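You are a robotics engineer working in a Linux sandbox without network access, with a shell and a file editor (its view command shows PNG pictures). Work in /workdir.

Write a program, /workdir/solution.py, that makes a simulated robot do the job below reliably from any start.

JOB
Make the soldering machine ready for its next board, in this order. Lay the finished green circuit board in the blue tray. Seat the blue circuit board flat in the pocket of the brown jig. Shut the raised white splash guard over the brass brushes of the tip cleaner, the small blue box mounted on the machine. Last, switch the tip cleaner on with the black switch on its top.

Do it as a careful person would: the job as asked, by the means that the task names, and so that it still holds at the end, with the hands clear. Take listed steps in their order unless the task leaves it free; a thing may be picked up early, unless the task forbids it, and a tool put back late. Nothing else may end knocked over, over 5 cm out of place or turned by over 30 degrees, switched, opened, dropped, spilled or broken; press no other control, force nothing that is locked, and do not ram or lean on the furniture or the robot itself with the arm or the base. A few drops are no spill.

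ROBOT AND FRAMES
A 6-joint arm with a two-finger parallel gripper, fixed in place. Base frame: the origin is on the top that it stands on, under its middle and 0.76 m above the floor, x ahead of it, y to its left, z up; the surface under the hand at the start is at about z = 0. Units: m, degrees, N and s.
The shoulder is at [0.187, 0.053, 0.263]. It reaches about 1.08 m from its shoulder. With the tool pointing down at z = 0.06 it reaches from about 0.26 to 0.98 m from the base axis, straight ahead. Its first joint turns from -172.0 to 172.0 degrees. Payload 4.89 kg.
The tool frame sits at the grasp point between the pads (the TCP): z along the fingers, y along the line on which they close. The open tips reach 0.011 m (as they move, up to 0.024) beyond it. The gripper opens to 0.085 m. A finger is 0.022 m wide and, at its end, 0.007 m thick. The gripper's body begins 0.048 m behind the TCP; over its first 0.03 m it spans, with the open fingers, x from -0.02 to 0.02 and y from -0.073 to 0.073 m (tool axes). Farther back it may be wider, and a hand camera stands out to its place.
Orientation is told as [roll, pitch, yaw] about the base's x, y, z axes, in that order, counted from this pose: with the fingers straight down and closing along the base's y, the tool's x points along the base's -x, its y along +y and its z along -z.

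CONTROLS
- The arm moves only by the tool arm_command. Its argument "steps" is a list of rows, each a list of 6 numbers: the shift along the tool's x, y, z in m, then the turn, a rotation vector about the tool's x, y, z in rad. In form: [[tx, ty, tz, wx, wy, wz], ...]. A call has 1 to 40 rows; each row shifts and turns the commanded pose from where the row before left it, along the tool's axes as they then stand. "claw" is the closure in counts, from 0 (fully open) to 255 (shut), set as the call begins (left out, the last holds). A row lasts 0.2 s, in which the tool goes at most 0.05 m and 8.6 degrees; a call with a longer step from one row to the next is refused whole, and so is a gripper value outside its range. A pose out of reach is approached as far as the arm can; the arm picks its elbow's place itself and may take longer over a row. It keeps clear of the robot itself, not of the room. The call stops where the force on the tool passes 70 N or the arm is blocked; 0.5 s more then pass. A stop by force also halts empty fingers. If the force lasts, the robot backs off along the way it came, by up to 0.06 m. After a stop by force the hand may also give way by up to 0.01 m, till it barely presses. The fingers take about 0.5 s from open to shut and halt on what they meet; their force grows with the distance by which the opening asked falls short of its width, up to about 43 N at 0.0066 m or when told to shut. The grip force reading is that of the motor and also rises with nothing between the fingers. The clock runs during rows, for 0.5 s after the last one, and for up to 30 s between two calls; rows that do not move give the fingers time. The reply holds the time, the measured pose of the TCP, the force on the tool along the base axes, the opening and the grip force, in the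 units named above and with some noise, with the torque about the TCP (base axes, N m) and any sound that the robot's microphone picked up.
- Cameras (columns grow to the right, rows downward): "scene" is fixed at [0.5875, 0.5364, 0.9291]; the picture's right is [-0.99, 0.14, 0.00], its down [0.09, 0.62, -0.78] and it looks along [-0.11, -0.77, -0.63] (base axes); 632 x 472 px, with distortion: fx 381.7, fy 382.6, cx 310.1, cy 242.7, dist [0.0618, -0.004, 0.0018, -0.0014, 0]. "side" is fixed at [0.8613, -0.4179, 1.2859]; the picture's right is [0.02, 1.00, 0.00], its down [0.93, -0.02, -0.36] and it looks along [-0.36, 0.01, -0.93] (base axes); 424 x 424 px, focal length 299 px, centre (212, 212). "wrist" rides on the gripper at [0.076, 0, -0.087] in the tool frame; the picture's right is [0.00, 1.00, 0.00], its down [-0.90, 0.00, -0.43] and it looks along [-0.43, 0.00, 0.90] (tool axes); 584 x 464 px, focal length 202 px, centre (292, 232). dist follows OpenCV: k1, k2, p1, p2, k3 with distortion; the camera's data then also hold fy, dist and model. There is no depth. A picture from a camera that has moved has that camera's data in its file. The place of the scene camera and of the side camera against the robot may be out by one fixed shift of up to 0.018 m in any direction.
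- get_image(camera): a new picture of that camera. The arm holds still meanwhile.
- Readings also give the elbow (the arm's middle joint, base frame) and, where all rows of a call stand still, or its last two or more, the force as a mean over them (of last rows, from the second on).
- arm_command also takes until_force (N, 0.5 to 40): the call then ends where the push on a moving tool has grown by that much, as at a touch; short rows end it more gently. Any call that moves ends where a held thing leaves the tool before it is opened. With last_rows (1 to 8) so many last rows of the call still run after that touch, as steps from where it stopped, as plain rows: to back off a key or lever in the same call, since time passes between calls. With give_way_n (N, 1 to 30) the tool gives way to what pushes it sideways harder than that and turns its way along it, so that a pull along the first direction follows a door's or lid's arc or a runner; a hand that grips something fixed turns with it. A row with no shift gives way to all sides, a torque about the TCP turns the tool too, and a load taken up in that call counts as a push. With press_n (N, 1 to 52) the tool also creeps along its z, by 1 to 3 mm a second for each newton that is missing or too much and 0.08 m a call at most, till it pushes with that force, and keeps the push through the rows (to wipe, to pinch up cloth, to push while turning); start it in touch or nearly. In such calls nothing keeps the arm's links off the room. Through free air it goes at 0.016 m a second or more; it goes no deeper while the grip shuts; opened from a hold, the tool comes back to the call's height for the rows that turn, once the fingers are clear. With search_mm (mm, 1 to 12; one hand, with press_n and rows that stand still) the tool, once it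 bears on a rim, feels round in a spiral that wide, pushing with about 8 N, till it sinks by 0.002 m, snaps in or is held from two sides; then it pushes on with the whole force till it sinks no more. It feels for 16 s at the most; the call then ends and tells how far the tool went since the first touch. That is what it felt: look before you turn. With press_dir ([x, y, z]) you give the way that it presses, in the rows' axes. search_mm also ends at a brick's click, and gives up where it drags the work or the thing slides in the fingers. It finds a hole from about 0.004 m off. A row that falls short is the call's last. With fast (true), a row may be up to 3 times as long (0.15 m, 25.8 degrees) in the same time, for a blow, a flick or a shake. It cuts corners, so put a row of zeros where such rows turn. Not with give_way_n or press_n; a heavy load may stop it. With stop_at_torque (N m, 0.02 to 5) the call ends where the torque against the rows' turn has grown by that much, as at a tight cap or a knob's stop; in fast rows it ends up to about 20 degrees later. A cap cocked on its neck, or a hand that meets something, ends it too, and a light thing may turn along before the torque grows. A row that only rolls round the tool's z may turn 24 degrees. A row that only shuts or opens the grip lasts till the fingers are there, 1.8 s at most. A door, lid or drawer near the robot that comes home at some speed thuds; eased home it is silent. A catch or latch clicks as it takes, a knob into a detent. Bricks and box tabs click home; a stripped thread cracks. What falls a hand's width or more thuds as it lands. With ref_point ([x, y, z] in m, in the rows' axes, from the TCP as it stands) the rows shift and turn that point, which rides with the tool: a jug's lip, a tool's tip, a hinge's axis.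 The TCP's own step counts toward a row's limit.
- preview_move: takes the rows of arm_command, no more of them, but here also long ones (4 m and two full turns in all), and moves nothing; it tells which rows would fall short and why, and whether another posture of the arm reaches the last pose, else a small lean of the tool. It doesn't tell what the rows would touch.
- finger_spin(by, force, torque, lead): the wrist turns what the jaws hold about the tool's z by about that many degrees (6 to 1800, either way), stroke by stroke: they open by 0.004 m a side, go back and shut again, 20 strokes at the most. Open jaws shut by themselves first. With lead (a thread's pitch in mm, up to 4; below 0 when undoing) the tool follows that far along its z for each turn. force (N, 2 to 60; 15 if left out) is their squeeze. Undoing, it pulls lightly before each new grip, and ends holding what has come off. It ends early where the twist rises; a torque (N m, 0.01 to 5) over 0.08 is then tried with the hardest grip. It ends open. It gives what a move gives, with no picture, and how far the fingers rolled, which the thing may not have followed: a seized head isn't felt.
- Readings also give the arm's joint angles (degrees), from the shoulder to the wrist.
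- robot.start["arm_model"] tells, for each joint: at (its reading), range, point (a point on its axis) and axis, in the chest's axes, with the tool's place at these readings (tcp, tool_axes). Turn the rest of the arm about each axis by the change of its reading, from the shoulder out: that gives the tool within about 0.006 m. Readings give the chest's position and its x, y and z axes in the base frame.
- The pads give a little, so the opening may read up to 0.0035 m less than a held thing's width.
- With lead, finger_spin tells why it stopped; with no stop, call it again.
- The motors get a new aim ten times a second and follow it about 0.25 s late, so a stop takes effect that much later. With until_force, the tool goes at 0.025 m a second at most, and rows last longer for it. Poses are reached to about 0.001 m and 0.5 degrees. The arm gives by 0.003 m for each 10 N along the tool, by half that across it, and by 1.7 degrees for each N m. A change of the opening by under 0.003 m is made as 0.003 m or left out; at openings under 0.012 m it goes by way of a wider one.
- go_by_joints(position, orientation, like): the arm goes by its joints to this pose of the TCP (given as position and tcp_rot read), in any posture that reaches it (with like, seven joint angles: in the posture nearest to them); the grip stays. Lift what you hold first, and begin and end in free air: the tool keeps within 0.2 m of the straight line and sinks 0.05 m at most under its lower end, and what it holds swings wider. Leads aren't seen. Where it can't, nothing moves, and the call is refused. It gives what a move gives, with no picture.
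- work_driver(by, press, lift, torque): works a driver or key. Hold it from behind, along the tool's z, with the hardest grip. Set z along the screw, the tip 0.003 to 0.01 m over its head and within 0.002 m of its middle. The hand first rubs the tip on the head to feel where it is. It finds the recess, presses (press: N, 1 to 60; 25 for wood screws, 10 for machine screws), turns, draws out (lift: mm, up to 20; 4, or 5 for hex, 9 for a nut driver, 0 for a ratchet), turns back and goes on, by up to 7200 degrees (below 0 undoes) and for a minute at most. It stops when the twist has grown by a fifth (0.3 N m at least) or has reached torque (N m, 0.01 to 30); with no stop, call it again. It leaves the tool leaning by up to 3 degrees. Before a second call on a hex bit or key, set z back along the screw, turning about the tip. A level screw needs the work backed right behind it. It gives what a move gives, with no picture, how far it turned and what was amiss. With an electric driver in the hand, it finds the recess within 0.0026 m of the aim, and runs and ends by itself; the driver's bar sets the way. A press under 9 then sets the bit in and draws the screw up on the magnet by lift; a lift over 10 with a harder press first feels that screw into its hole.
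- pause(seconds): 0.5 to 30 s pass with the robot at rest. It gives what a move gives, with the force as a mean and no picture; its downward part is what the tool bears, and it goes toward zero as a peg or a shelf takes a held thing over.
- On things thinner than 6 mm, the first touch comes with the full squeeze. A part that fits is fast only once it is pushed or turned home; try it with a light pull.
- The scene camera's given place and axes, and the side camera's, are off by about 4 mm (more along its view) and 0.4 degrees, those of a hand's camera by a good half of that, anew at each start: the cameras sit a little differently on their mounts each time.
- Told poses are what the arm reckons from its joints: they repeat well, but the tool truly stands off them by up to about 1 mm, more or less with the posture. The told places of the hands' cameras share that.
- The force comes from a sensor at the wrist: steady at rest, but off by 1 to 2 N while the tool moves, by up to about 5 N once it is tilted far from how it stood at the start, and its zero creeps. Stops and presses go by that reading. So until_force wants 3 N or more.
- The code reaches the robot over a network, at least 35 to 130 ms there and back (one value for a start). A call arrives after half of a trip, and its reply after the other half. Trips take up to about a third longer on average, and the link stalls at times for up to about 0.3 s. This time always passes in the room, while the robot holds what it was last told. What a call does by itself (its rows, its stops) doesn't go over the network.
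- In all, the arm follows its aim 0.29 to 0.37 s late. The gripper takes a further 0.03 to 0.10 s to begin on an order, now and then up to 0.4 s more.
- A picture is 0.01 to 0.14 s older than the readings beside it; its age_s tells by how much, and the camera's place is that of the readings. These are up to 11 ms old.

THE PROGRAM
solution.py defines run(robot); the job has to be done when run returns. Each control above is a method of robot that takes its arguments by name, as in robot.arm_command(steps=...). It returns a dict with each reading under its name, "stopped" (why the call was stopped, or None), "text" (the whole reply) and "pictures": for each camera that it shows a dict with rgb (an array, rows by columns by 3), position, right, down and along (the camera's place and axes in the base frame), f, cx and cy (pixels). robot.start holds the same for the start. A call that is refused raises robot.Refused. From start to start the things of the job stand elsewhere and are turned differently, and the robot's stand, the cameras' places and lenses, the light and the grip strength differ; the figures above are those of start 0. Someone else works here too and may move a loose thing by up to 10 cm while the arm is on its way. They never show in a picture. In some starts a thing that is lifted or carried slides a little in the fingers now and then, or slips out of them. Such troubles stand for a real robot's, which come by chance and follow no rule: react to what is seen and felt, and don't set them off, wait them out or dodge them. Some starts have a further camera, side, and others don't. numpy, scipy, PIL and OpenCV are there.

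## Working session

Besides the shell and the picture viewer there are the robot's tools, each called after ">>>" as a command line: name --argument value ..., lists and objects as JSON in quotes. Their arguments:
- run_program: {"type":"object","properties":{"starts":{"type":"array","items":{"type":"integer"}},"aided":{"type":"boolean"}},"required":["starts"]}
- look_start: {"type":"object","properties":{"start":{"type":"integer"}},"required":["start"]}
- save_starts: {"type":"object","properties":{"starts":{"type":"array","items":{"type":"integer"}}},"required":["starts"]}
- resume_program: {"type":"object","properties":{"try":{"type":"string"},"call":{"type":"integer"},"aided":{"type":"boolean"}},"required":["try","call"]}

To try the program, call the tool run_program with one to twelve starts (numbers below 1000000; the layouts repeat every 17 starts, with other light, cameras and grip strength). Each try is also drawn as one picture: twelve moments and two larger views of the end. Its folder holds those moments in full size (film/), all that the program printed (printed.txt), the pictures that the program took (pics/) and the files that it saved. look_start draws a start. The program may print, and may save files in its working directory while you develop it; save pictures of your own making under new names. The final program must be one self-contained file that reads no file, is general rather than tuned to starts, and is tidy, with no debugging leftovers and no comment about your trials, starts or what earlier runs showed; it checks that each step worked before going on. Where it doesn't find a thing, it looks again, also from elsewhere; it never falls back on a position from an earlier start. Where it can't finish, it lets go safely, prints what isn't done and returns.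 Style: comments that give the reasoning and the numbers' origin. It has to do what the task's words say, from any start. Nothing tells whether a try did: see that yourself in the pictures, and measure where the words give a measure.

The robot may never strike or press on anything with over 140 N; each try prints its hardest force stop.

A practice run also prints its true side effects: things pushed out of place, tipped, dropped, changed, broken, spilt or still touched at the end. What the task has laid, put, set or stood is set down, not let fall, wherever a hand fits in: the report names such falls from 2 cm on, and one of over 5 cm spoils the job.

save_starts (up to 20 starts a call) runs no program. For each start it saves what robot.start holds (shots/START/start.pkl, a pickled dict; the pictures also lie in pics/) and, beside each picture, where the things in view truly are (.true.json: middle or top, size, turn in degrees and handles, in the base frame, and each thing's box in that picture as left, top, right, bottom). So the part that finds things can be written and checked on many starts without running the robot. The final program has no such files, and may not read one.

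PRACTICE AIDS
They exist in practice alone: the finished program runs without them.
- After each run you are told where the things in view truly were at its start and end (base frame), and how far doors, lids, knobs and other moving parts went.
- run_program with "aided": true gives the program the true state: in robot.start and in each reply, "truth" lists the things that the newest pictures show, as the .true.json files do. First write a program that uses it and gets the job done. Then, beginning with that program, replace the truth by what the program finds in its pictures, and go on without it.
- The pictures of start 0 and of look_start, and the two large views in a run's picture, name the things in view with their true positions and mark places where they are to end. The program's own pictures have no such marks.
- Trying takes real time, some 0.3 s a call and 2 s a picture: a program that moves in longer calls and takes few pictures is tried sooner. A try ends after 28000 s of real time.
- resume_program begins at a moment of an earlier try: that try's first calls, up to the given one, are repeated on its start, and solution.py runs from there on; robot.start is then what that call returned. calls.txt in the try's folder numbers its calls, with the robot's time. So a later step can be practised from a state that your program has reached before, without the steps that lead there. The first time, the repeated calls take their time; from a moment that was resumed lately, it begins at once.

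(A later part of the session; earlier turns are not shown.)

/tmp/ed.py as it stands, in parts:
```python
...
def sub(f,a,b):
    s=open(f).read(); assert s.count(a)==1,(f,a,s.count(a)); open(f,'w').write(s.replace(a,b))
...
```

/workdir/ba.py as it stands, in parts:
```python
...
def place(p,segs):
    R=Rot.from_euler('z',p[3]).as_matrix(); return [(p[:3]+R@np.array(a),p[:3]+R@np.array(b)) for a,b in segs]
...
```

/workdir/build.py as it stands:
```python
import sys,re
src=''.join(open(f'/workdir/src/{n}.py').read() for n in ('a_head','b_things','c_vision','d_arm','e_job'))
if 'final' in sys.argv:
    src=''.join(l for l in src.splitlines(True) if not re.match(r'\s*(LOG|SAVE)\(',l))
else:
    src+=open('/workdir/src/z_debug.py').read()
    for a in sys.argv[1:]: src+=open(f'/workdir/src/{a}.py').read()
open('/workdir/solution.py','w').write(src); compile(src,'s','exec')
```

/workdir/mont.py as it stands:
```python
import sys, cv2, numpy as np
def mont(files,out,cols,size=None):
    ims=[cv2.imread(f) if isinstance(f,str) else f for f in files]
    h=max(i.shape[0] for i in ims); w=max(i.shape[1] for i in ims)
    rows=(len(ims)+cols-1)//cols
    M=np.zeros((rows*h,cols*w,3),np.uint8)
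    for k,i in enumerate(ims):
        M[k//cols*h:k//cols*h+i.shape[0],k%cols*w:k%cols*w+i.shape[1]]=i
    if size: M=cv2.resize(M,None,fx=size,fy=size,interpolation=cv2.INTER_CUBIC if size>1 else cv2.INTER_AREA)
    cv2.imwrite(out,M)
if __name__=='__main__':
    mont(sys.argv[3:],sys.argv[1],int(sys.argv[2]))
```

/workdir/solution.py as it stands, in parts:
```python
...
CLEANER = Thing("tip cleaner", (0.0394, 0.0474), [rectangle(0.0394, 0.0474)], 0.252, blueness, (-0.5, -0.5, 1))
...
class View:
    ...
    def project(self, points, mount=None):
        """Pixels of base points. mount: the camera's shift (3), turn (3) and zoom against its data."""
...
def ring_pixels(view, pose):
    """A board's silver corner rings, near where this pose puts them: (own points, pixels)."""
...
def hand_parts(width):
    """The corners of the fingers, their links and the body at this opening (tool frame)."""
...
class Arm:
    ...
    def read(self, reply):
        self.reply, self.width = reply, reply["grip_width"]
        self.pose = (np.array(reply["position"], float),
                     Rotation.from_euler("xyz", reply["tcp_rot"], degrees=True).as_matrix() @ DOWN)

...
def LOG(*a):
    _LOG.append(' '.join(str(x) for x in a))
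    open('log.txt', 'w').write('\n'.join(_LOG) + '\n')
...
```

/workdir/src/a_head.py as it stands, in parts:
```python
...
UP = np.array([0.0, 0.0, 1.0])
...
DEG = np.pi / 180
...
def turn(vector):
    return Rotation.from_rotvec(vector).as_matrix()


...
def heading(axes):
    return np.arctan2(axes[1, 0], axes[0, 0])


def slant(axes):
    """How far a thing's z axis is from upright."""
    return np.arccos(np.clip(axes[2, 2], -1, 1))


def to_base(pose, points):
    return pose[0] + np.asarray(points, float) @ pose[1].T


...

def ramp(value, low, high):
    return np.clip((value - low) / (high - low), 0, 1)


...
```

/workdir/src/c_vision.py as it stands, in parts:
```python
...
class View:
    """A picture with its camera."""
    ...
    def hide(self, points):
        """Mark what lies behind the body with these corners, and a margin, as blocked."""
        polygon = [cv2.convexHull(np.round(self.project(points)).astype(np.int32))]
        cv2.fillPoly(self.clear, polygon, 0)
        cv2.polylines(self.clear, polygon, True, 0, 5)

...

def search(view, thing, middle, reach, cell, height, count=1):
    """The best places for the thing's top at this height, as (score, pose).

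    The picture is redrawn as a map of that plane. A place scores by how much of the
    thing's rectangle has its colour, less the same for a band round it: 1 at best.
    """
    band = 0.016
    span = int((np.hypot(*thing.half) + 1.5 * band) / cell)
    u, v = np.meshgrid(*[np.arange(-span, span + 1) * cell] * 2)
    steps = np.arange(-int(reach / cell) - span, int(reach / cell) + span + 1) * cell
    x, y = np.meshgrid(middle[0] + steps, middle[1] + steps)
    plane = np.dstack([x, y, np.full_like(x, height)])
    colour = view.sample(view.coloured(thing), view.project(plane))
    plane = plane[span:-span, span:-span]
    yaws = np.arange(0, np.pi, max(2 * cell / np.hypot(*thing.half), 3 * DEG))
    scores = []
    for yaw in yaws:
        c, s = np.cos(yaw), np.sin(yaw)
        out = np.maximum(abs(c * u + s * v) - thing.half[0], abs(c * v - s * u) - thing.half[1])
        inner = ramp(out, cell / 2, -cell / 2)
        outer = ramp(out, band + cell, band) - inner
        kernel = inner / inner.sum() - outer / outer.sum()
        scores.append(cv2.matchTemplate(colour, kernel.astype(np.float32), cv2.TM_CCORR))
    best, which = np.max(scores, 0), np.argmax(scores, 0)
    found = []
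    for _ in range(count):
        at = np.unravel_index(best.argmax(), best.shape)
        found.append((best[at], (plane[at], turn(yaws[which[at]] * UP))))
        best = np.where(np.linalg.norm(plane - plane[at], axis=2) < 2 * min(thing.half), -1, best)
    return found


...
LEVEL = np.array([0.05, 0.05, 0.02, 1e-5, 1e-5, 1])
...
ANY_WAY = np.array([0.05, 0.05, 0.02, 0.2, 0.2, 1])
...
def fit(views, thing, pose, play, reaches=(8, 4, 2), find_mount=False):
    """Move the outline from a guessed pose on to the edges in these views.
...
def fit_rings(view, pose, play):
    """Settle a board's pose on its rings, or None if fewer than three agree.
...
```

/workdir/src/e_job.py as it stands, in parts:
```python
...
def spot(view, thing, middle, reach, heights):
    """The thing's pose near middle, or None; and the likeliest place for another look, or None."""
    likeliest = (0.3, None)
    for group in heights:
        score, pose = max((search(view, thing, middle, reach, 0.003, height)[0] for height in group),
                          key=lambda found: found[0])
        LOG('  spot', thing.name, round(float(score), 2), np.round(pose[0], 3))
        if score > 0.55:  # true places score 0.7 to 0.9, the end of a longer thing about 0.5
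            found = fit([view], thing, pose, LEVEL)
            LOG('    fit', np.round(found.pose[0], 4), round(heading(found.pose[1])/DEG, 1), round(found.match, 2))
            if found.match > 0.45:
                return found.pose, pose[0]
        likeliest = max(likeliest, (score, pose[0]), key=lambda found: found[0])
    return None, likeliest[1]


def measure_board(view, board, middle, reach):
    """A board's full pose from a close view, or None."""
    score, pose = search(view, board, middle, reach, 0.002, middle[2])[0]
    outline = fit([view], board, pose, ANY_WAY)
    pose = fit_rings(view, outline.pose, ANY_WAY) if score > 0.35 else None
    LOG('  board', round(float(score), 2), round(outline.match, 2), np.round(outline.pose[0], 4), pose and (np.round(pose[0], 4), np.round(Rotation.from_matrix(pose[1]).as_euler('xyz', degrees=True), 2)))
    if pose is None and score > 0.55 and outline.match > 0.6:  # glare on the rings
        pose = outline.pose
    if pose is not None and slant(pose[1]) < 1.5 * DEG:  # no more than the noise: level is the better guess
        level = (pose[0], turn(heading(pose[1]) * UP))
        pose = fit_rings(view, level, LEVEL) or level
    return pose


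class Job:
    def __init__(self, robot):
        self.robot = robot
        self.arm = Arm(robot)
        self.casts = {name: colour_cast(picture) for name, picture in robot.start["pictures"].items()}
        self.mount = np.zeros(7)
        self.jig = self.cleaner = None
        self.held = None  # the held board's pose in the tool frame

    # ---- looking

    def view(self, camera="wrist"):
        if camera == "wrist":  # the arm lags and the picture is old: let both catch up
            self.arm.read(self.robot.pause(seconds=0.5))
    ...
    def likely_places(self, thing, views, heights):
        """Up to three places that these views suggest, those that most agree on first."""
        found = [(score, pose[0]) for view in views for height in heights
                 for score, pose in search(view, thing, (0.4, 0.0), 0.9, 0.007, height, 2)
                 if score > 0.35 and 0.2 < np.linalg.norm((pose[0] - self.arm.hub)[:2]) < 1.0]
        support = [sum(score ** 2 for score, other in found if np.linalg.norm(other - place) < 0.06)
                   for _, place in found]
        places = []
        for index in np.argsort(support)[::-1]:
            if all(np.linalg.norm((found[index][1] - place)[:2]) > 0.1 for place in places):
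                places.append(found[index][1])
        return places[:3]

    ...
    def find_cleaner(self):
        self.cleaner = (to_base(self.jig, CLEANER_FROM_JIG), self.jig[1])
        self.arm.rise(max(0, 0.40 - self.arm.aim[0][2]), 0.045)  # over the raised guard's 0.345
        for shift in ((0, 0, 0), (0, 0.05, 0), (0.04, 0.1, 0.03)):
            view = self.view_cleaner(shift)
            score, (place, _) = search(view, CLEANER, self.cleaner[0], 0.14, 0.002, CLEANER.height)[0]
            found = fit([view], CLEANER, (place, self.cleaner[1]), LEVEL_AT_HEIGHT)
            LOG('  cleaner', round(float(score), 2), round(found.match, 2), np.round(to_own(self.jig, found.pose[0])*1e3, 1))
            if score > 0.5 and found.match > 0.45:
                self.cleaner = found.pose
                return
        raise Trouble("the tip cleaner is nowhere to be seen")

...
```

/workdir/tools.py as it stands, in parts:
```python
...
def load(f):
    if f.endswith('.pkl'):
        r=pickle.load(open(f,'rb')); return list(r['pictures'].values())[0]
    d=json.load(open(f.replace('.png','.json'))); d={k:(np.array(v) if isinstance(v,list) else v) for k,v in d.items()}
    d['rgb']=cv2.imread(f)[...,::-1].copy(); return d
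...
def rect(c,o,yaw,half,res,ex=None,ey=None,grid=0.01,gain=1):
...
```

```bash
cd /workdir && python -c "
import cv2,numpy as np
a=[cv2.resize(cv2.imread(f'runs/016_start16/pics/{n}_wrist.png'),None,fx=1.3,fy=1.3) for n in ('049','057')]
cv2.imwrite('v/a.png',np.hstack(a))"; cat runs/016_start16/printed.txt; tail -15 runs/016_start16/calls.txt | cut -c1-200
```

```text
Done: measure the machine.
Stopped: the hand met something on its way. Not done: lay the green board in the blue tray; seat the blue board in the jig; shut the splash guard; switch the tip cleaner on; take the hand away.
39 52.4 s arm_command
40 53.5 s pause
41 53.5 s get_image
42 56.1 s arm_command
43 57.6 s arm_command
44 58.9 s arm_command
45 63.1 s arm_command
46 64.2 s pause
47 64.2 s get_image
48 67.0 s arm_command
49 68.1 s arm_command
50 69.6 s arm_command
51 71.0 s arm_command
52 72.3 s arm_command
53 74.6 s arm_command
```

View /workdir/v/a.png

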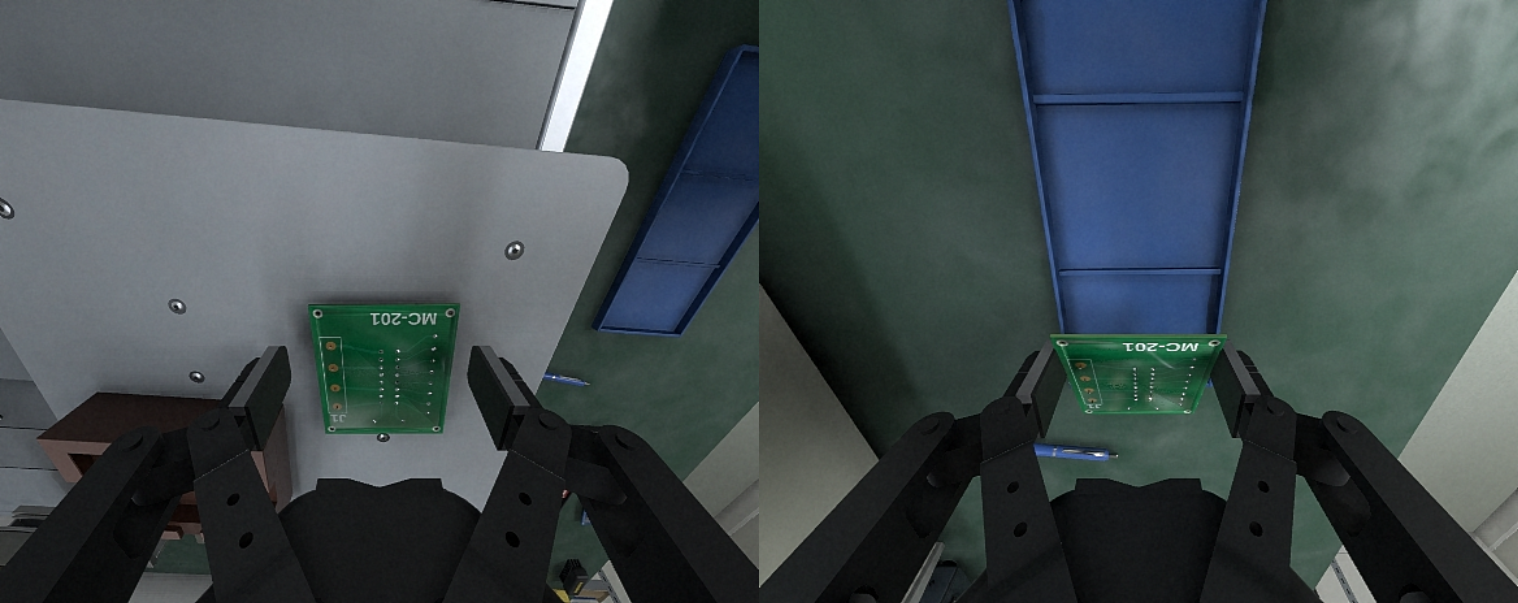

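```bash
cd /workdir && for d in runs/01[3-6]_start*; do echo "$d: $(grep -E '^  held|SLIP|board 0\.[0-4]' $d/log.txt | cut -c1-60 | tr '\n' '|' | sed 's/  */ /g')"; done
```

```text
runs/013_start0: 
runs/014_start1:  held [ 1.5 -1.9 7. ] [ -0.1 0.4 -90.4]| held [ 1.5 -2.1 6.9] [ -0. 0.3 -90.5]| held [-0.8 1. 6.3] [ 0.2 0.1 -90.1]| held [-0.8 1. 6.3] [ -0. 0. -90.2]|
runs/014_start2:  held [ 0.8 -2.5 6.9] [ -0.4 -0.2 -89.7]| held [ 1.2 -2.3 6.7] [ -0.5 -0.1 -89.7]|SLIPPED| held [0.4 0.2 7.7] [ -0.6 0.5 -89.7]| held [0.2 0.2 8.2] [ -0.3 0.4 -89.8]| held [ 0.1 -0.4 8.4] [ -0.3 0.4 -89.8]| held [ 0.7 -0.2 8.3] [ -0.3 0.4 -89.8]|
runs/014_start3:  held [-0.1 1.2 6. ] [ 0. 0.2 -89.9]| held [ 0.7 0.2 11.3] [ 5.3 2.5 -88.1]| held [ 1.1 -2. 6.4] [ 0.1 0.1 -90.4]| held [ 1.1 -1.9 6.5] [ 0.2 0. -90.4]| held [ 1. -2. 6.6] [ 0.2 0. -90.4]|
runs/014_start4:  board 0.06 0.0 [ 0.3944 -0.4766 0.1898] None| held [ 1.6 -1.6 6.2] [ 0.3 -0.1 -90.1]| board 0.0 0.0 [ 0.4875 -0.2391 0.049 ] None| held [ 1.4 -1.4 6.5] [ 0.1 -0.3 -90.1]| board 0.0 0.0 [ 0.4955 -0.2388 0.0489] None| held [ 1.5 -1.5 6.5] [ 0.1 -0.5 -90.1]| board 0.0 0.0 [ 0.4908 -0.2219 0.0481] None| held [ 1.6 -1.6 6.6] [ 0.1 -0.5 -90.1]| held [-0.9 -0.5 6.5] [ 0.9 1.2 90.3]| held [-0.7 -0.6 6.1] [ 0.1 -0. 90.6]| held [-0.8 -0.7 6.4] [ -0. 0. -89.4]| held [-0.8 -0.6 6.4] [ -0. 0. -89.4]|
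runs/015_start1:  held [ 1.1 -2.2 13. ] [ 0. 0.4 -90. ]|SLIPPED [-0.002 -0.001 0.035]|
runs/015_start5:  held [-0.7 -1.5 6.3] [ -0.3 0.1 -89.8]| held [0.2 1.3 8.8] [ 0.5 -0.1 -89.8]| held [0.3 1.2 8.6] [-0.5 0. 90.2]| held [0.1 1.4 9. ] [-0.5 0. 90.1]|
runs/015_start6: SLIPPED [-0.165 0.433 0.034]| spot green board 0.38 [ 0.592 -0.264 0.19 ]| held [-0.7 -1.6 7. ] [ 0. 0.2 -89.8]| held [ 3.6 -0.7 6.7] [ -0.1 -0.2 -89.8]| held [ 3.7 -1.1 6.9] [ -0.1 -0.2 -89.9]| held [ 4. -1.2 6.9] [ -0.1 -0.2 -89.8]|
runs/015_start7:  held [-0.4 -0.6 7.4] [ 0.9 1. -90.1]| held [-0.1 0.9 7.1] [ -0. -0.2 -89.9]| held [-0. 1.4 6.8] [ 0. 0.1 90.1]| held [-0.1 0.9 6.7] [ -0. -0.2 -89.9]|
runs/015_start8:  held [-0. -2.1 6.6] [ -0.3 -0.1 -89.7]| held [-0.1 1.1 6.5] [ 0.4 -0.3 90.2]| held [-0. 1. 6.6] [ 0.4 -0.3 90.2]|
runs/015_start9:  held [0.3 0.2 8.5] [ -0.1 -0.1 -89.8]| held [0.7 1.2 6.8] [ 1.3 -1.6 -90. ]| held [0.5 1.1 7. ] [ 1.3 -1.5 -90. ]|
runs/016_start10:  held [-18.8 -1.1 8. ] [ -1.1 0.9 -89.8]| held [-2.8 -1.5 7.1] [ 0. -0.2 -90.6]| held [-2.9 -0.9 6.7] [ 0. -0.1 -90.5]| held [-2.6 -0.8 7.1] [ 0. -0.1 -90.5]| held [-2.6 -0.8 6.7] [ 0. -0.1 -90.4]|
runs/016_start11:  held [-3. 0.7 11.5] [ -2. 0.3 -89.8]| held [1. 1.4 7.2] [ 1.2 2. -89.7]| held [1.1 1.7 7.3] [ 1.2 2. -89.7]| held [1.2 1.5 7.1] [-1.2 -2. 90.3]|
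runs/016_start12:  held [ 0.8 -0.2 9.4] [ -0.1 0.4 -90.2]|SLIPPED [-0.018 0.569 -0.162]| held [-2.3 2.3 13.1] [ -2.4 -0. -90.2]| held [-2. 2.3 13. ] [ -2.6 -0.1 -90.2]|
runs/016_start13:  held [ 0.4 -1.2 5.5] [ 0.4 0.3 -89.7]| held [-1.6 1.4 11.7] [ -0.5 -0.1 -90. ]| held [-1.3 1.5 12. ] [ -0.5 -0.1 -90. ]|
runs/016_start14:  board 0.43 0.53 [ 0.6057 -0.1126 0.1887] None| held [ 0. -1.7 5.7] [ -0. 0.4 -90. ]| held [-2.6 1.2 5.3] [ -0.2 0. -89.8]| held [-2.4 0.9 5.4] [ -0.1 0. -89.7]| held [-2.4 0.9 5.8] [ -0.1 0. -89.7]|
runs/016_start15:  board 0.4 0.31 [ 0.6587 -0.1739 0.1911] None| held [ 1.1 -0.2 5.5] [ -0.3 -0.2 -90. ]| held [0.8 0.6 5.5] [ 0.1 0.2 -89.9]| held [0.9 0.9 5.9] [ 0.1 0.1 -89.9]| held [0.7 0.8 6.3] [ 0.1 0.1 -89.9]|
runs/016_start16:  board 0.37 0.0 [ 0.3724 -0.1585 0.074 ] None|
runs/016_start17:  held [0.9 1.3 6.2] [ -0.2 -0.3 -90.1]| held [1.8 0.7 6.1] [ 0.2 0.2 90. ]| held [1.9 0.6 6.2] [ -0.1 -0.2 -90. ]| held [1.9 0.6 5.6] [ -0.1 -0.2 -90. ]|
runs/016_start18: SLIPPED [-0.075 0.436 0.033]| spot green board 0.42 [0.418 0.141 0.19 ]| spot green board 0.3 [0.414 0.164 0.19 ]| spot green board 0.31 [0.414 0.16 0.19 ]| spot green board 0.31 [0.422 0.166 0.19 ]| spot green board 0.3 [0.42 0.163 0.19 ]| held [ 4.9 -2. 10.4] [ 9.2 -2.5 -91.2]|SLIPPED [-0. -0.001 0.034]| held [ 0.4 -1.6 6.9] [ 0.1 -0.1 -90. ]| held [ 0.1 -1.4 6.8] [ 0.1 -0.1 -90. ]| held [-0. -1.5 6.6] [ 0.1 -0.1 -90. ]|
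runs/016_start19:  held [-0.4 1. 12. ] [ 0.3 0.5 -90.1]| held [-0.8 -1.5 11.5] [ -1.7 0.3 -90. ]| held [-0.5 -1.4 11.4] [ -1.7 0.1 -90. ]| held [-0.6 -1.6 11.2] [ -1.7 0.1 -90. ]|
```

```bash
cd /workdir && grep -v '   move' runs/016_start18/log.txt | cut -c1-170
```

```text
  pic 1 scene t=0.0
  pic 2 wrist t=1.2
  pic 3 side t=1.2
  pic 4 wrist t=6.6
  spot jig 0.91 [ 0.761 -0.104  0.212]
    fit [ 0.7616 -0.1048  0.2161] 44.9 1.0
  pic 5 wrist t=10.6
  pic 6 wrist t=15.8
  pic 7 wrist t=20.9
  pic 8 wrist t=26.1
  survey [ 0.7617 -0.1065  0.212 ] 44.95 0.94 [-1.4 -1.8 -0.8  1.1  4.1 -0.4  9.7]
  pic 9 scene t=26.1
  pic 10 wrist t=27.7
  pic 11 side t=27.7
  pic 12 wrist t=33.0
  spot blue tray 0.93 [0.337 0.086 0.012]
    fit [0.3374 0.0873 0.0134] 44.9 0.82
  pic 13 scene t=33.0
  pic 14 wrist t=34.3
  pic 15 side t=34.3
  pic 16 wrist t=38.8
  spot green board 0.85 [ 0.621 -0.027  0.19 ]
    fit [ 0.6202 -0.0267  0.1849] 17.2 0.87
   grip 8 0.0851 0.1 []
  pic 17 wrist t=43.7
  board 0.84 0.97 [ 0.6194 -0.0257  0.188 ] (array([ 0.6193, -0.0252,  0.1909]), array([ 0.42, -0.42, 17.31]))
  pic 18 wrist t=48.2
  board 0.75 0.9 [ 0.619  -0.0255  0.1893] (array([ 0.6189, -0.0251,  0.1906]), array([ 0.39, -0.23, 17.27]))
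   grip 75 0.0715 39.9 []
SLIPPED [-0.075  0.436  0.033]
   grip 0 0.0851 0.0 []
  pic 19 wrist t=66.6
  spot green board 0.42 [0.418 0.141 0.19 ]
  spot green board 0.89 [0.424 0.159 0.03 ]
    fit [0.4227 0.1579 0.0164] 90.1 0.79
   grip 8 0.0851 0.0 []
  pic 20 wrist t=75.0
  board 0.79 0.75 [0.4281 0.1571 0.019 ] None
  pic 21 wrist t=79.5
  board 0.74 0.96 [0.4227 0.1567 0.0194] (array([0.4225, 0.1567, 0.0202]), array([-10.08,  -2.85,  90.24]))
  pic 22 wrist t=86.6
  spot green board 0.3 [0.414 0.164 0.19 ]
  spot green board 0.89 [0.426 0.158 0.03 ]
    fit [0.4259 0.1567 0.0144] 90.0 0.76
   grip 8 0.0851 0.1 []
  pic 23 wrist t=93.8
  board 0.78 0.75 [0.4284 0.1571 0.0181] None
  pic 24 wrist t=98.3
  board 0.73 0.98 [0.4227 0.1569 0.0194] (array([0.4225, 0.1567, 0.02  ]), array([-9.37, -4.47, 90.68]))
  pic 25 wrist t=105.3
  spot green board 0.31 [0.414 0.16  0.19 ]
  spot green board 0.89 [0.426 0.157 0.03 ]
    fit [0.4254 0.1567 0.0151] 90.2 0.76
   grip 8 0.0851 0.0 []
  pic 26 wrist t=112.3
  board 0.79 0.72 [0.428  0.1574 0.0195] None
  pic 27 wrist t=116.8
  board 0.73 0.98 [0.4228 0.1566 0.0193] (array([0.4226, 0.1566, 0.0202]), array([-10.04,  -2.71,  90.19]))
  pic 28 wrist t=123.7
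  spot green board 0.31 [0.422 0.166 0.19 ]
  spot green board 0.89 [0.425 0.157 0.03 ]
    fit [0.4257 0.1567 0.0153] 90.1 0.76
   grip 8 0.0851 0.0 []
  pic 29 wrist t=130.6
  board 0.79 0.75 [0.4284 0.1572 0.0186] None
  pic 30 wrist t=135.1
  board 0.73 0.98 [0.4229 0.1568 0.0196] (array([0.4227, 0.1567, 0.0203]), array([-9.83, -3.26, 90.35]))
  pic 31 wrist t=142.0
  spot green board 0.3 [0.42  0.163 0.19 ]
  spot green board 0.89 [0.426 0.157 0.03 ]
    fit [0.4257 0.1568 0.0142] 89.9 0.76
   grip 8 0.0851 0.1 []
  pic 32 wrist t=149.4
  board 0.77 0.71 [0.4316 0.1573 0.0196] None
  pic 33 wrist t=154.1
  board 0.77 0.72 [0.428  0.1572 0.0197] None
   grip 75 0.0728 39.4 []
  pic 34 wrist t=163.5
  board 0.76 0.75 [0.399  0.1467 0.0716] None
  held [ 4.9 -2.  10.4] [  9.2  -2.5 -91.2]
  tray [0.3361 0.0887 0.012 ] 44.97 0.99 0.087
  tray touch True 0.0011
   grip 20 0.0788 0.1 []
  pic 35 wrist t=174.3
  board 0.87 0.91 [0.3948 0.1476 0.0129] (array([0.3948, 0.1472, 0.0139]), array([  0.38,  -0.29, 135.6 ]))
  pic 36 wrist t=180.0
  spot blue tray 0.69 [0.336 0.089 0.012]
    fit [0.3354 0.0884 0.014 ] 45.0 0.75
  pic 37 scene t=180.0
  pic 38 wrist t=181.3
  pic 39 side t=181.3
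  pic 40 wrist t=186.9
  spot blue board 0.88 [0.519 0.523 0.01 ]
    fit [0.5171 0.5239 0.0088] 110.3 0.79
   grip 8 0.0847 0.1 []
  pic 41 wrist t=195.2
  board 0.86 0.93 [0.5173 0.523  0.0101] (array([0.5178, 0.5231, 0.0105]), array([ -0.24,  -0.32, 110.71]))
  pic 42 wrist t=199.7
  board 0.83 0.94 [0.5173 0.5229 0.0101] (array([0.5175, 0.523 , 0.0106]), array([  0.2 ,  -0.14, 110.74]))
   grip 75 0.0719 39.4 []
SLIPPED [-0.    -0.001  0.034]
   grip 0 0.0847 0.1 []
  pic 43 wrist t=217.8
  board 0.78 0.94 [ 0.7336 -0.0725  0.2215] (array([ 0.7334, -0.0723,  0.2226]), array([ 6.06, -0.58, 46.11]))
  pic 44 wrist t=222.3
  spot blue board 0.5 [ 0.75  -0.087  0.01 ]
  spot blue board 0.84 [ 0.735 -0.075  0.23 ]
    fit [ 0.7337 -0.0731  0.221 ] 45.8 0.9
   grip 8 0.0847 0.1 []
  pic 45 wrist t=228.3
  board 0.84 0.96 [ 0.7338 -0.0727  0.2212] (array([ 0.7336, -0.0723,  0.2224]), array([ 5.84, -0.38, 46.12]))
  pic 46 wrist t=232.8
  board 0.79 0.96 [ 0.7332 -0.0724  0.2217] (array([ 0.7331, -0.0723,  0.2223]), array([ 6.03, -0.51, 46.13]))
   grip 75 0.0715 39.8 []
  pic 47 wrist t=241.2
  board 0.8 0.83 [ 0.7603 -0.1067  0.2393] (array([ 0.7607, -0.1068,  0.2394]), array([ 1.000e-01, -4.000e-02,  4.474e+01]))
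  held [ 0.4 -1.6  6.9] [  0.1  -0.1 -90. ]
  jig [ 0.7613 -0.1069  0.2119] 44.86 0.98
  rel [-0.41  0.48 27.47] -0.13 overhang -0.54 False
  pic 48 wrist t=245.8
  board 0.79 0.95 [ 0.7608 -0.1068  0.2206] (array([ 0.7609, -0.1069,  0.2211]), array([ 0.07, -0.14, 44.75]))
  held [ 0.1 -1.4  6.8] [  0.1  -0.1 -90. ]
  jig [ 0.7614 -0.1069  0.2118] 44.98 0.92
  rel [-0.3   0.35  9.33] -0.26 overhang -0.58 True
  pic 49 wrist t=251.2
  board 0.79 0.95 [ 0.7616 -0.1065  0.2206] (array([ 0.7617, -0.1066,  0.2212]), array([ 4.000e-02, -1.400e-01,  4.524e+01]))
  held [-0.  -1.5  6.6] [  0.1  -0.1 -90. ]
  jig [ 0.7615 -0.1069  0.2118] 45.01 0.95
  rel [0.43 0.11 9.35] 0.2 overhang -0.61 True
   grip 20 0.0783 0.1 []
  pic 50 wrist t=257.4
  seated? [[36.4, 44.2, -0.8], [-35.6, 44.0, -1.5], [-35.3, -44.0, -1.6], [36.7, -43.8, -0.9]]
  pic 51 wrist t=266.9
  cleaner 0.91 0.86 [ 187.1 -171.5   40.2]
   grip 255 0.0 32.2 []
  pic 52 wrist t=289.9
  guard True 0.0024 1.0
  pic 53 wrist t=292.6
  rocker 0.93 [-0.8 -1.6 -0. ]
  pic 54 wrist t=301.1
  rocker 0.93 [-3.  -1.6 -0. ]
```

```bash
cd /workdir && python -c "
import cv2,numpy as np
from tools import load
a=[load(f'runs/016_start18/p{n:03d}.pkl')['rgb'][...,::-1] for n in (19,20,21,33,34,43)]
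cv2.imwrite('v/a.png',np.vstack([np.hstack(a[:3]),np.hstack(a[3:])]))"; sed -n '/pic 20 /,/pic 23 /p' runs/016_start18/log.txt | cut -c1-210
```

```text
  pic 20 wrist t=75.0
  board 0.79 0.75 [0.4281 0.1571 0.019 ] None
   move [0.4282 0.1571 0.0838] [-0.1, -0.1, -1.9] err [ 0.1 -0.  -0.5] [ 0.1 -0.1 -0.1]  [-0.3, -0.4, 0.1] 0.0851 [] 76.0
   move [0.4285 0.1573 0.0418] [0.3, 0.1, -1.9] err [0.4 0.2 0.5] [-0.3  0.1 -0.1]  [-0.2, 0.2, 0.2] 0.0851 [] 78.5
  pic 21 wrist t=79.5
  board 0.74 0.96 [0.4227 0.1567 0.0194] (array([0.4225, 0.1567, 0.0202]), array([-10.08,  -2.85,  90.24]))
   move [0.4284 0.1573 0.1025] [0.3, 0.1, -1.9] err [0.1 0.1 0.9] [-0.1  0.1 -0.1]  [0.1, -0.3, 0.6] 0.0851 [] 81.3
   move [0.4404 0.1171 0.3202] [0.2, 0.1, -66.4] err [-0.2  0.5  0.2] [-0.2  0.1 -0.1]  [0.2, -0.1, -0.2] 0.0851 [] 85.5
  pic 22 wrist t=86.6
  spot green board 0.3 [0.414 0.164 0.19 ]
  spot green board 0.89 [0.426 0.158 0.03 ]
    fit [0.4259 0.1567 0.0144] 90.0 0.76
   grip 8 0.0851 0.1 []
   move [0.4256 0.1564 0.0895] [-0.1, 0.1, -0.4] err [-0.3 -0.3 -0.2] [0.1 0.1 0.4]  [0.0, -0.4, -0.2] 0.0851 [] 92.7
  pic 23 wrist t=93.8
```

View /workdir/v/a.png

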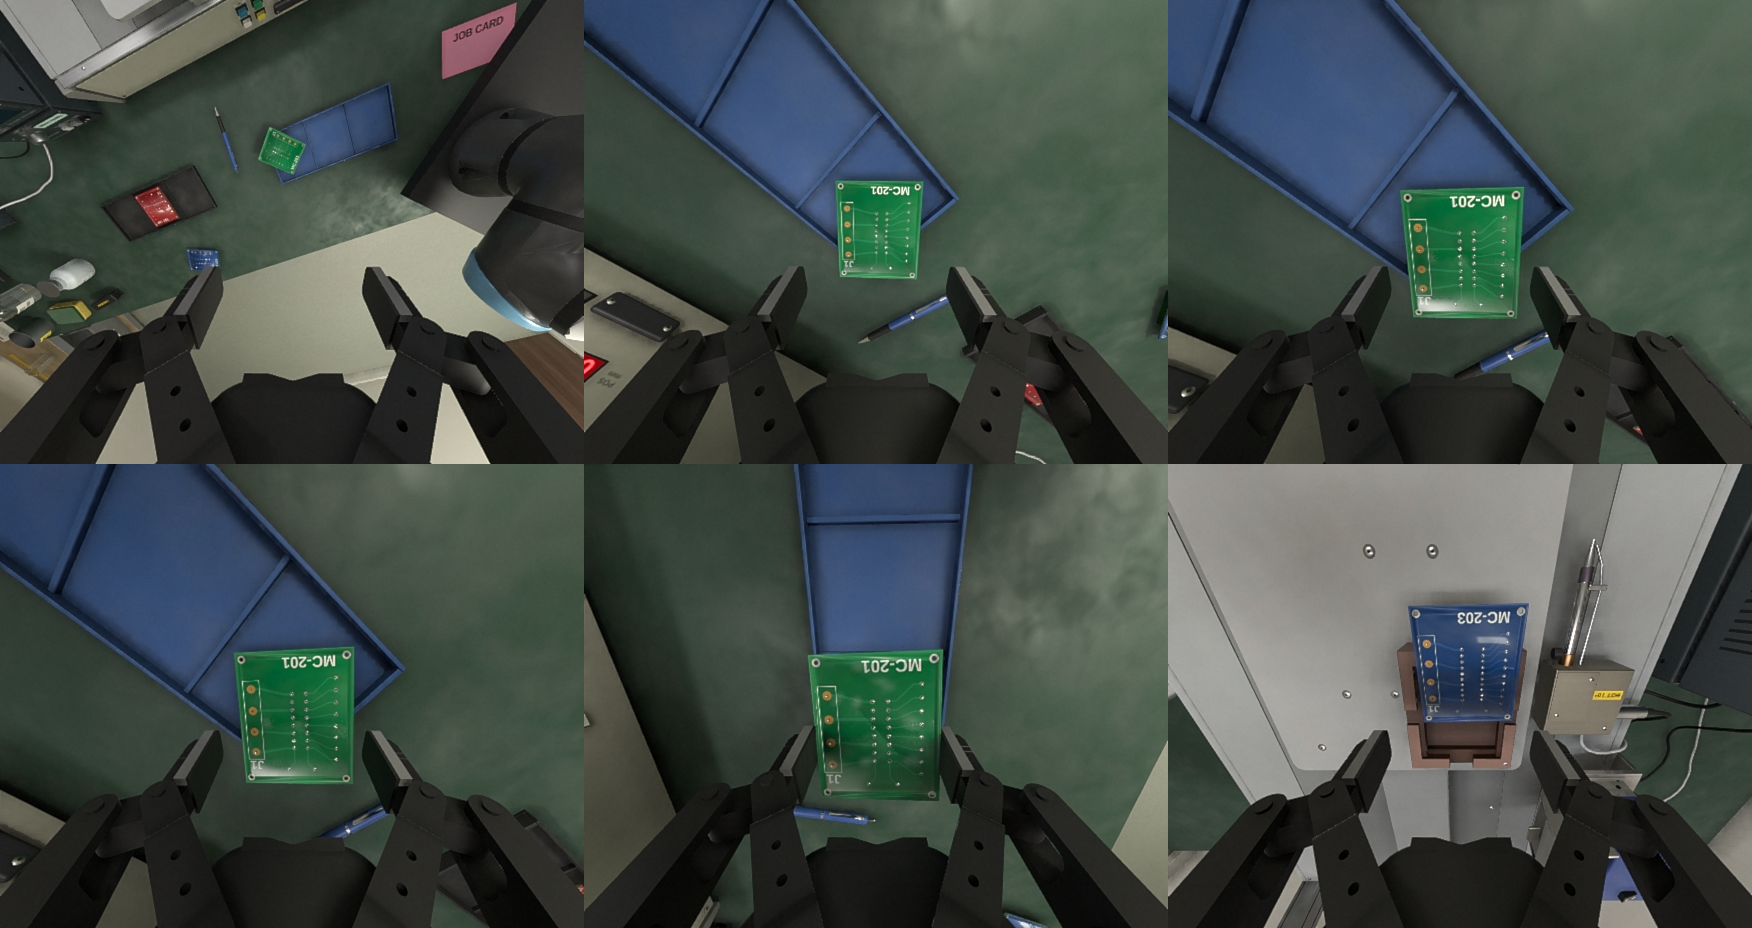

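```bash
cd /workdir && cat /tmp/ed.py; cp -r src src_v16 && cat > /tmp/e1.py <<'EOF'
import sys; sys.path.insert(0,'/tmp')
from ed import *
import os; os.chdir('/workdir/src')
sub('c_vision.py','''def search(view, thing, middle, reach, cell, height, count=1):
    """The best places for the thing's top at this height, as (score, pose).
''','''def search(view, thing, middle, reach, cell, count=1, lean=(0, 0, 0)):
    """The best places for the thing's top in a plane through middle, as (score, pose).
''')
sub('c_vision.py','''    x, y = np.meshgrid(middle[0] + steps, middle[1] + steps)
    plane = np.dstack([x, y, np.full_like(x, height)])
''','''    x, y = np.meshgrid(steps, steps)
    plane = to_base((middle, turn(lean)), np.dstack([x, y, 0 * x]))
''')
sub('c_vision.py','(plane[at], turn(yaws[which[at]] * UP))','(plane[at], turn(lean) @ turn(yaws[which[at]] * UP))')
sub('c_vision.py','''else None



def rocker''','''else None


def rocker''')
sub('e_job.py','search(view, thing, middle, reach, 0.003, height)[0]','search(view, thing, at_height(middle, height), reach, 0.003)[0]')
sub('e_job.py','search(view, thing, (0.4, 0.0), 0.9, 0.007, height, 2)','search(view, thing, (0.4, 0.0, height), 0.9, 0.007, 2)')
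sub('e_job.py','search(view, CLEANER, self.cleaner[0], 0.14, 0.002, CLEANER.height)[0]','search(view, CLEANER, self.cleaner[0], 0.14, 0.002)[0]')
sub('a_head.py','''def ramp(''','''def at_height(place, height):
    return np.r_[place[:2], height]


def ramp(''')
s=open('e_job.py').read()
a=s.index('def measure_board'); b=s.index('class Job')
s=s[:a]+'''def measure_board(view, board, middle, reach):
    """A board's full pose from a close view, or None.

    It may lean on something or have swivelled in the fingers. A fit finds its way
    from about 8 degrees off, so ever steeper planes are tried until one fits well.
    """
    best_match, best = 0.6, None
    for steepness, ways in ((0, 1), (12, 6), (24, 10), (36, 12), (48, 14)):
        leans = [steepness * DEG * turn(2 * np.pi * way / ways * UP)[0] for way in range(ways)]
        guesses = [search(view, board, middle, reach, 0.003, lean=lean)[0] for lean in leans]
        for score, guess in sorted(guesses, key=lambda found: -found[0])[:4]:
            if score > 0.35:
                outline = fit([view], board, guess, ANY_WAY)
                rings = fit_rings(view, outline.pose, ANY_WAY)  # glare can hide them
                match = outline.match + 0.3 * (rings is not None)
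                LOG('  board', steepness, round(float(score), 2), round(outline.match, 2), np.round(outline.pose[0], 4), rings and (np.round(rings[0], 4), np.round(Rotation.from_matrix(rings[1]).as_euler('xyz', degrees=True), 2)))
                if match > best_match:
                    best_match, best = match, rings or outline.pose
        if best_match > 0.9:
            break
    if best is not None and slant(best[1]) < 1.5 * DEG:  # no more than the noise: level is the better guess
        level = (best[0], turn(heading(best[1]) * UP))
        best = fit_rings(view, level, LEVEL) or level
    return best


'''+s[b:]
open('e_job.py','w').write(s)
EOF
python /tmp/e1.py && python build.py && cat > t_board.py <<'EOF'
import sys,re,glob,pickle,time,numpy as np
import solution as S
from scipy.spatial.transform import Rotation as R
out=[]
S.LOG=lambda *a: out.append(a)
def mk(f):
    r=pickle.load(open(f,'rb')); v=S.View(r['pictures']['wrist'],r['cast'],r['mount'])
    for p in S.hand_parts(r['width']): v.hide(S.to_base(r['pose'],p))
    return r,v
for d in sorted(glob.glob('runs/01[56]_start*')):
    L=open(d+'/log.txt').read().split('\n'); col=None
    for i,l in enumerate(L):
        if l.startswith('  spot green'): col=S.GREEN
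        if l.startswith('  spot blue board'): col=S.BLUE
        if l.startswith('  board') and L[i-1].startswith('  pic'):
            n=int(L[i-1].split()[1]); r,v=mk(f'{d}/p{n:03d}.pkl')
            nums=[float(x) for x in re.findall(r'-?\d+\.\d*(?:e[+-]\d+)?',l)]
            mid=np.array(nums[2:5]) if r['held'] is None else S.to_base(r['pose'],r['held'][0])
            out.clear(); t=time.time(); p=S.measure_board(v,col,mid,0.04 if r['held'] is not None else 0.12); t=time.time()-t
            old=np.array(nums[5:8]) if len(nums)>7 else None
            if p is None or old is None or np.linalg.norm(old-p[0])>0.0012 or len(out)>1:
                print(d[5:],n,nums[:2],'old',old,'new',p and (p[0].round(4),R.from_matrix(p[1]).as_euler('xyz',degrees=True).round(1)),len(out),max([o[3] for o in out],default=0),round(t,1))
EOF
python t_board.py
```

```text
import re
def sub(f,a,b):
    s=open(f).read(); assert s.count(a)==1,(f,a,s.count(a)); open(f,'w').write(s.replace(a,b))
def between(f,a,b,new):
    s=open(f).read(); i=s.index(a); j=s.index(b,i); open(f,'w').write(s[:i]+new+s[j:])
016_start10 17 [0.78, 0.95] old None new (array([ 0.6173, -0.0556,  0.1874]), array([  0. ,   0. , 125.5])) 1 0.96 0.1
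016_start10 19 [0.65, 0.99] old None new (array([0.3893, 0.1576, 0.0718]), array([  1.2,   0.9, 134.3])) 5 0.99 0.6
016_start12 18 [0.83, 0.81] old None new (array([ 0.6599, -0.0996,  0.1895]), array([  0. ,   0. , 166.6])) 17 0.81 2.7
016_start12 31 [0.7, 0.92] old [0.6675 0.1306 0.2323] new (array([0.6675, 0.1306, 0.2323]), array([  2.6,   0.2, 135.8])) 5 0.92 0.6
016_start14 18 [0.43, 0.53] old None new (array([ 0.5922, -0.0628,  0.1612]), array([  0. ,   6.2, 109.4])) 17 0.86 2.2
016_start14 33 [0.73, 0.98] old None new (array([ 0.763 , -0.1052,  0.2212]), array([ 0. ,  0. , 44.9])) 5 0.98 0.6
016_start15 18 [0.4, 0.31] old None new (array([ 0.6413, -0.1662,  0.1906]), array([  0. ,  -0. , 139.2])) 1 0.99 0.1
016_start16 19 [0.37, 0.0] old None new (array([ 0.3894, -0.1607,  0.0603]), array([21.9, -0. , 88.8])) 17 0.9 2.2
016_start17 17 [0.8, 0.99] old None new (array([ 0.4765, -0.4544,  0.1886]), array([ 0. ,  0. , 86.5])) 1 0.99 0.1
016_start18 20 [0.79, 0.75] old None new (array([0.4225, 0.1568, 0.0203]), array([-9.6, -4.1, 90.5])) 1 0.97 0.1
016_start18 23 [0.78, 0.75] old None new (array([0.4227, 0.1569, 0.0205]), array([-9.5, -4.2, 90.5])) 1 0.98 0.1
016_start18 26 [0.79, 0.72] old None new (array([0.4228, 0.1569, 0.0203]), array([-9.7, -3.9, 90.5])) 1 0.97 0.1
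016_start18 29 [0.79, 0.75] old None new (array([0.4228, 0.1569, 0.0203]), array([-9.7, -4.2, 90.5])) 1 0.97 0.1
016_start18 32 [0.77, 0.71] old None new (array([0.423 , 0.1568, 0.0203]), array([-9.8, -4.3, 90.6])) 1 0.98 0.1
016_start18 33 [0.77, 0.72] old None new (array([0.4227, 0.1567, 0.0204]), array([-9.1, -4.8, 90.7])) 5 0.99 0.6
016_start18 34 [0.76, 0.75] old None new (array([0.395 , 0.1426, 0.0739]), array([ -7.5,  -3.3, 137.4])) 5 0.99 0.5
```

```bash
cd /workdir && python -c "
import cv2,numpy as np
from tools import load
a=[load(f'runs/016_start{s}/p{n:03d}.pkl')['rgb'][...,::-1] for s,n in ((14,18),(12,18),(10,17))]
cv2.imwrite('v/a.png',np.hstack(a))"; grep -v '   move' runs/016_start14/log.txt | sed -n '/pic 16/,/pic 24/p' | cut -c1-160
```

```text
  pic 16 wrist t=41.9
  spot green board 0.84 [ 0.609 -0.142  0.19 ]
    fit [ 0.6099 -0.1426  0.1853] 8.8 0.87
   grip 8 0.0851 0.0 []
  pic 17 wrist t=52.3
  board 0.85 0.93 [ 0.6108 -0.1419  0.1887] (array([ 0.6109, -0.1424,  0.1905]), array([-0.38, -0.  ,  8.73]))
  pic 18 wrist t=57.3
  board 0.43 0.53 [ 0.6057 -0.1126  0.1887] None
  pic 19 wrist t=62.9
  spot green board 0.84 [ 0.595 -0.077  0.19 ]
    fit [ 0.5944 -0.0764  0.1883] 18.6 0.8
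   grip 8 0.0851 0.2 []
  pic 20 wrist t=71.7
  board 0.86 0.91 [ 0.5938 -0.0769  0.1888] (array([ 0.5938, -0.0765,  0.1907]), array([ 0.61,  0.45, 18.52]))
  pic 21 wrist t=76.7
  board 0.76 0.84 [ 0.5942 -0.0769  0.1894] (array([ 0.5942, -0.0766,  0.1905]), array([ 0.38,  0.38, 18.49]))
   grip 75 0.0718 29.3 []
  pic 22 wrist t=89.5
  board 0.74 0.95 [0.4008 0.0659 0.0731] (array([0.4008, 0.0658, 0.0736]), array([  0.62,   0.41, 134.66]))
  held [ 0.  -1.7  5.7] [ -0.    0.4 -90. ]
  tray [0.4011 0.0672 0.012 ] 44.91 1.0 0.0
  tray touch True 0.0002
   grip 20 0.0788 0.1 []
  pic 23 wrist t=101.5
  board 0.85 0.95 [0.4005 0.0673 0.0129] (array([0.4005, 0.0669, 0.0139]), array([ 4.7000e-01, -1.0000e-02,  1.3463e+02]))
  pic 24 wrist t=107.4
```

View /workdir/v/a.png

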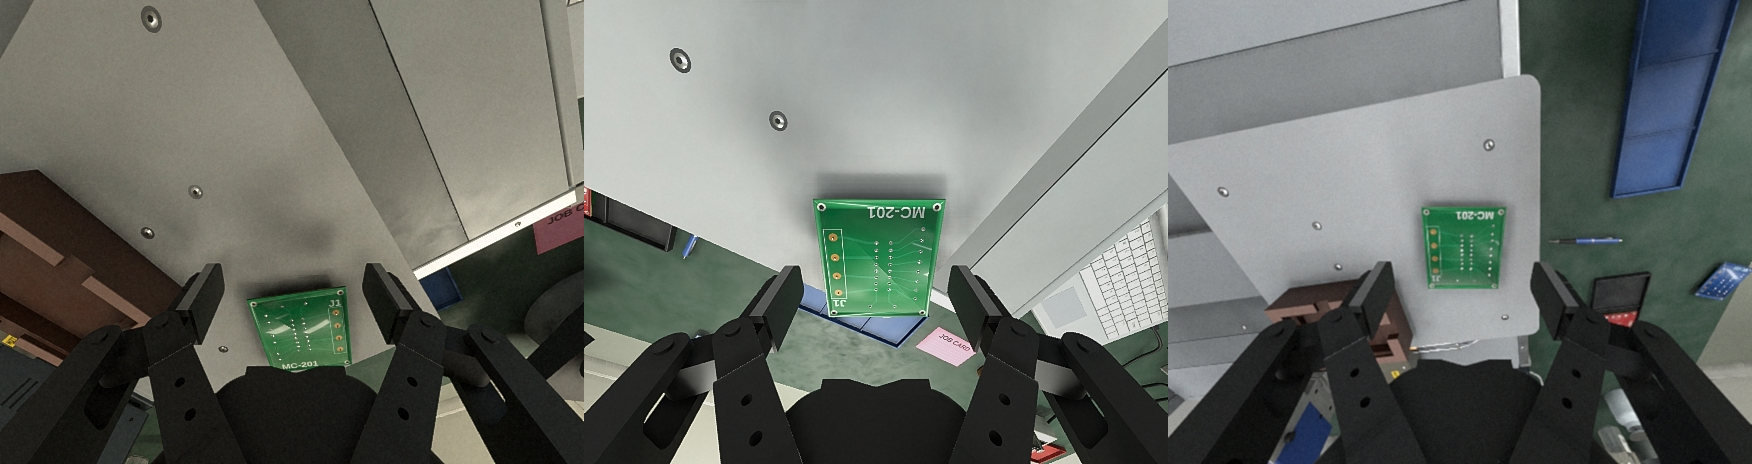

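```bash
cd /workdir && cat > t_b2.py <<'EOF'
import pickle,numpy as np,cv2
import solution as S
S.LOG=lambda *a:None
from t_board_mk import mk
ims=[]
for s,n,mid,b in ((12,18,[0.6599,-0.0996,0.1895],S.GREEN),(10,17,[0.6173,-0.0556,0.19],S.GREEN),(17,17,[0.4765,-0.4544,0.19],S.GREEN),(14,33,[0.763,-0.1052,0.2212],S.BLUE),(10,19,[0.3893,0.1576,0.0718],S.GREEN)):
    r,v=mk(f'runs/016_start{s}/p{n:03d}.pkl')
    sc,g=S.search(v,b,np.array(mid),0.04,0.003)[0]
    o=S.fit([v],b,g,S.ANY_WAY)
    pts,pix=S.ring_pixels(v,o.pose)
    print(s,n,round(o.match,2),round(S.slant(o.pose[1])/S.DEG,1),len(pts),(v.project(S.to_base(o.pose,pts))-pix).round(1).tolist(), S.fit_rings(v,o.pose,S.ANY_WAY) is not None)
    c=v.project(o.pose[0][None])[0].astype(int)
    im=r['pictures']['wrist']['rgb'][...,::-1]; x0,y0=c[0]-90,c[1]-90
    im=cv2.resize(im[y0:y0+180,x0:x0+180],None,fx=2,fy=2,interpolation=cv2.INTER_CUBIC)
    for p in pix: cv2.circle(im,tuple(((p-(x0,y0)+0.5)*2).astype(int)),1,(0,0,255),-1)
    ims.append(im)
cv2.imwrite('v/a.png',np.hstack(ims))
EOF
cat > t_board_mk.py <<'EOF'
import pickle, solution as S
def mk(f):
    r=pickle.load(open(f,'rb')); v=S.View(r['pictures']['wrist'],r['cast'],r['mount'])
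    for p in S.hand_parts(r['width']): v.hide(S.to_base(r['pose'],p))
    return r,v
EOF
python t_b2.py
```

```text
12 18 0.79 1.1 2 [[-0.4, 0.7], [0.3, 0.8]] False
10 17 0.96 0.4 2 [[-1.1, 0.2], [0.5, 0.2]] False
17 17 0.99 1.5 2 [[-1.0, 0.1], [0.6, -0.4]] False
14 33 0.98 0.6 2 [[-0.6, -0.8], [0.3, -1.2]] False
10 19 0.99 1.5 2 [[0.1, -0.7], [0.6, -0.3]] False
```

View /workdir/v/a.png

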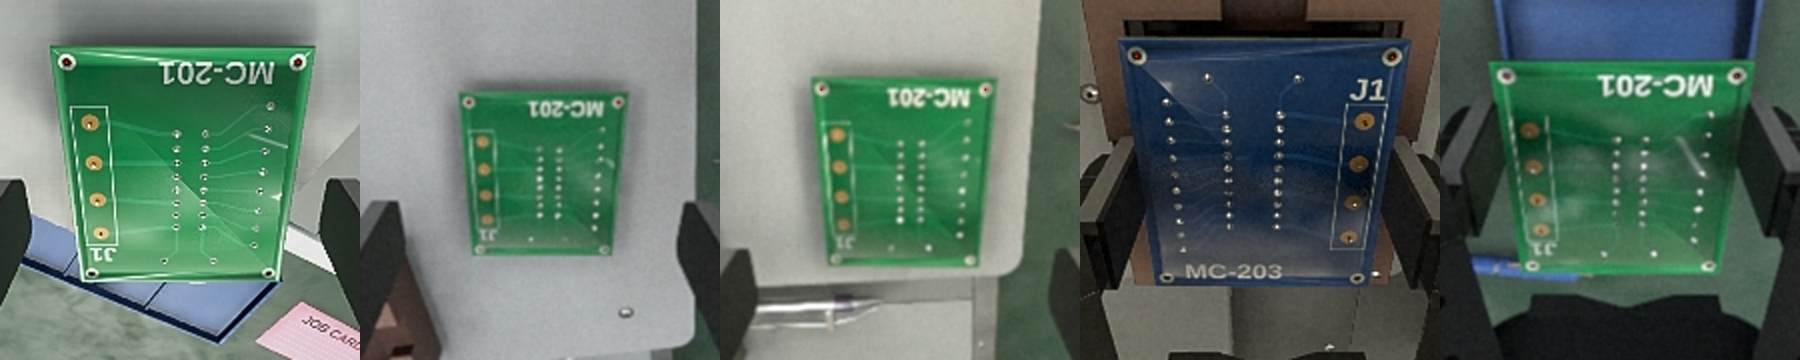

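```bash
cd /workdir && cat > t_tab.py <<'EOF'
import pickle,numpy as np,cv2
import solution as S
from t_board_mk import mk
from tools import rect
ims=[]
for f in ('runs/016_start14/p016.pkl','runs/016_start10/p016.pkl'):
    r,v=mk(f); jig=r['jig']
    o=S.to_base(jig,(-0.05,0.05,-0.032))
    ims.append(rect(r['pictures']['wrist'],o,np.degrees(S.heading(jig[1])),0.3,0.0009,grid=0.05,gain=1.2))
cv2.imwrite('v/a.png',np.hstack(ims))
EOF
python t_tab.py; cat truth.py | head -30
```

```text
import pickle, json, glob
import numpy as np
def layout(i):
    """true poses: name -> (x,y,z_top,yaw of the thing's own X (short side for boards/jig, long for tray))"""
    out={}
    for j in range(i%17,57,17):
        for f in sorted(glob.glob(f'/workdir/shots/{j}/pics/*.true.json')):
            for t in json.load(open(f))['things']:
                n=t['name']; c=t.get('centre',t.get('top'))
                if n=='circuit board': out['green' if c[2]>.1 else 'blue']=(c[0],c[1],c[2]+.004,np.radians(t['yaw']))
                if n=='blue board tray': out['tray']=(c[0],c[1],.005,np.radians(t['yaw']+180))
                if n=='jig pocket': out['jig']=(c[0],c[1],.212,np.radians(t['yaw']+180))
    x,y,z,a=out['jig']; c,s=np.cos(a),np.sin(a)
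    out['cleaner']=(x+c*.185+s*.173,y+s*.185-c*.173,.252,a)
    return {k:np.array(v) for k,v in out.items()}
HALF={'green':(.036,.044),'blue':(.036,.044),'tray':(.14,.056),'jig':(.047,.0567),'cleaner':(.0394,.0474)}
```

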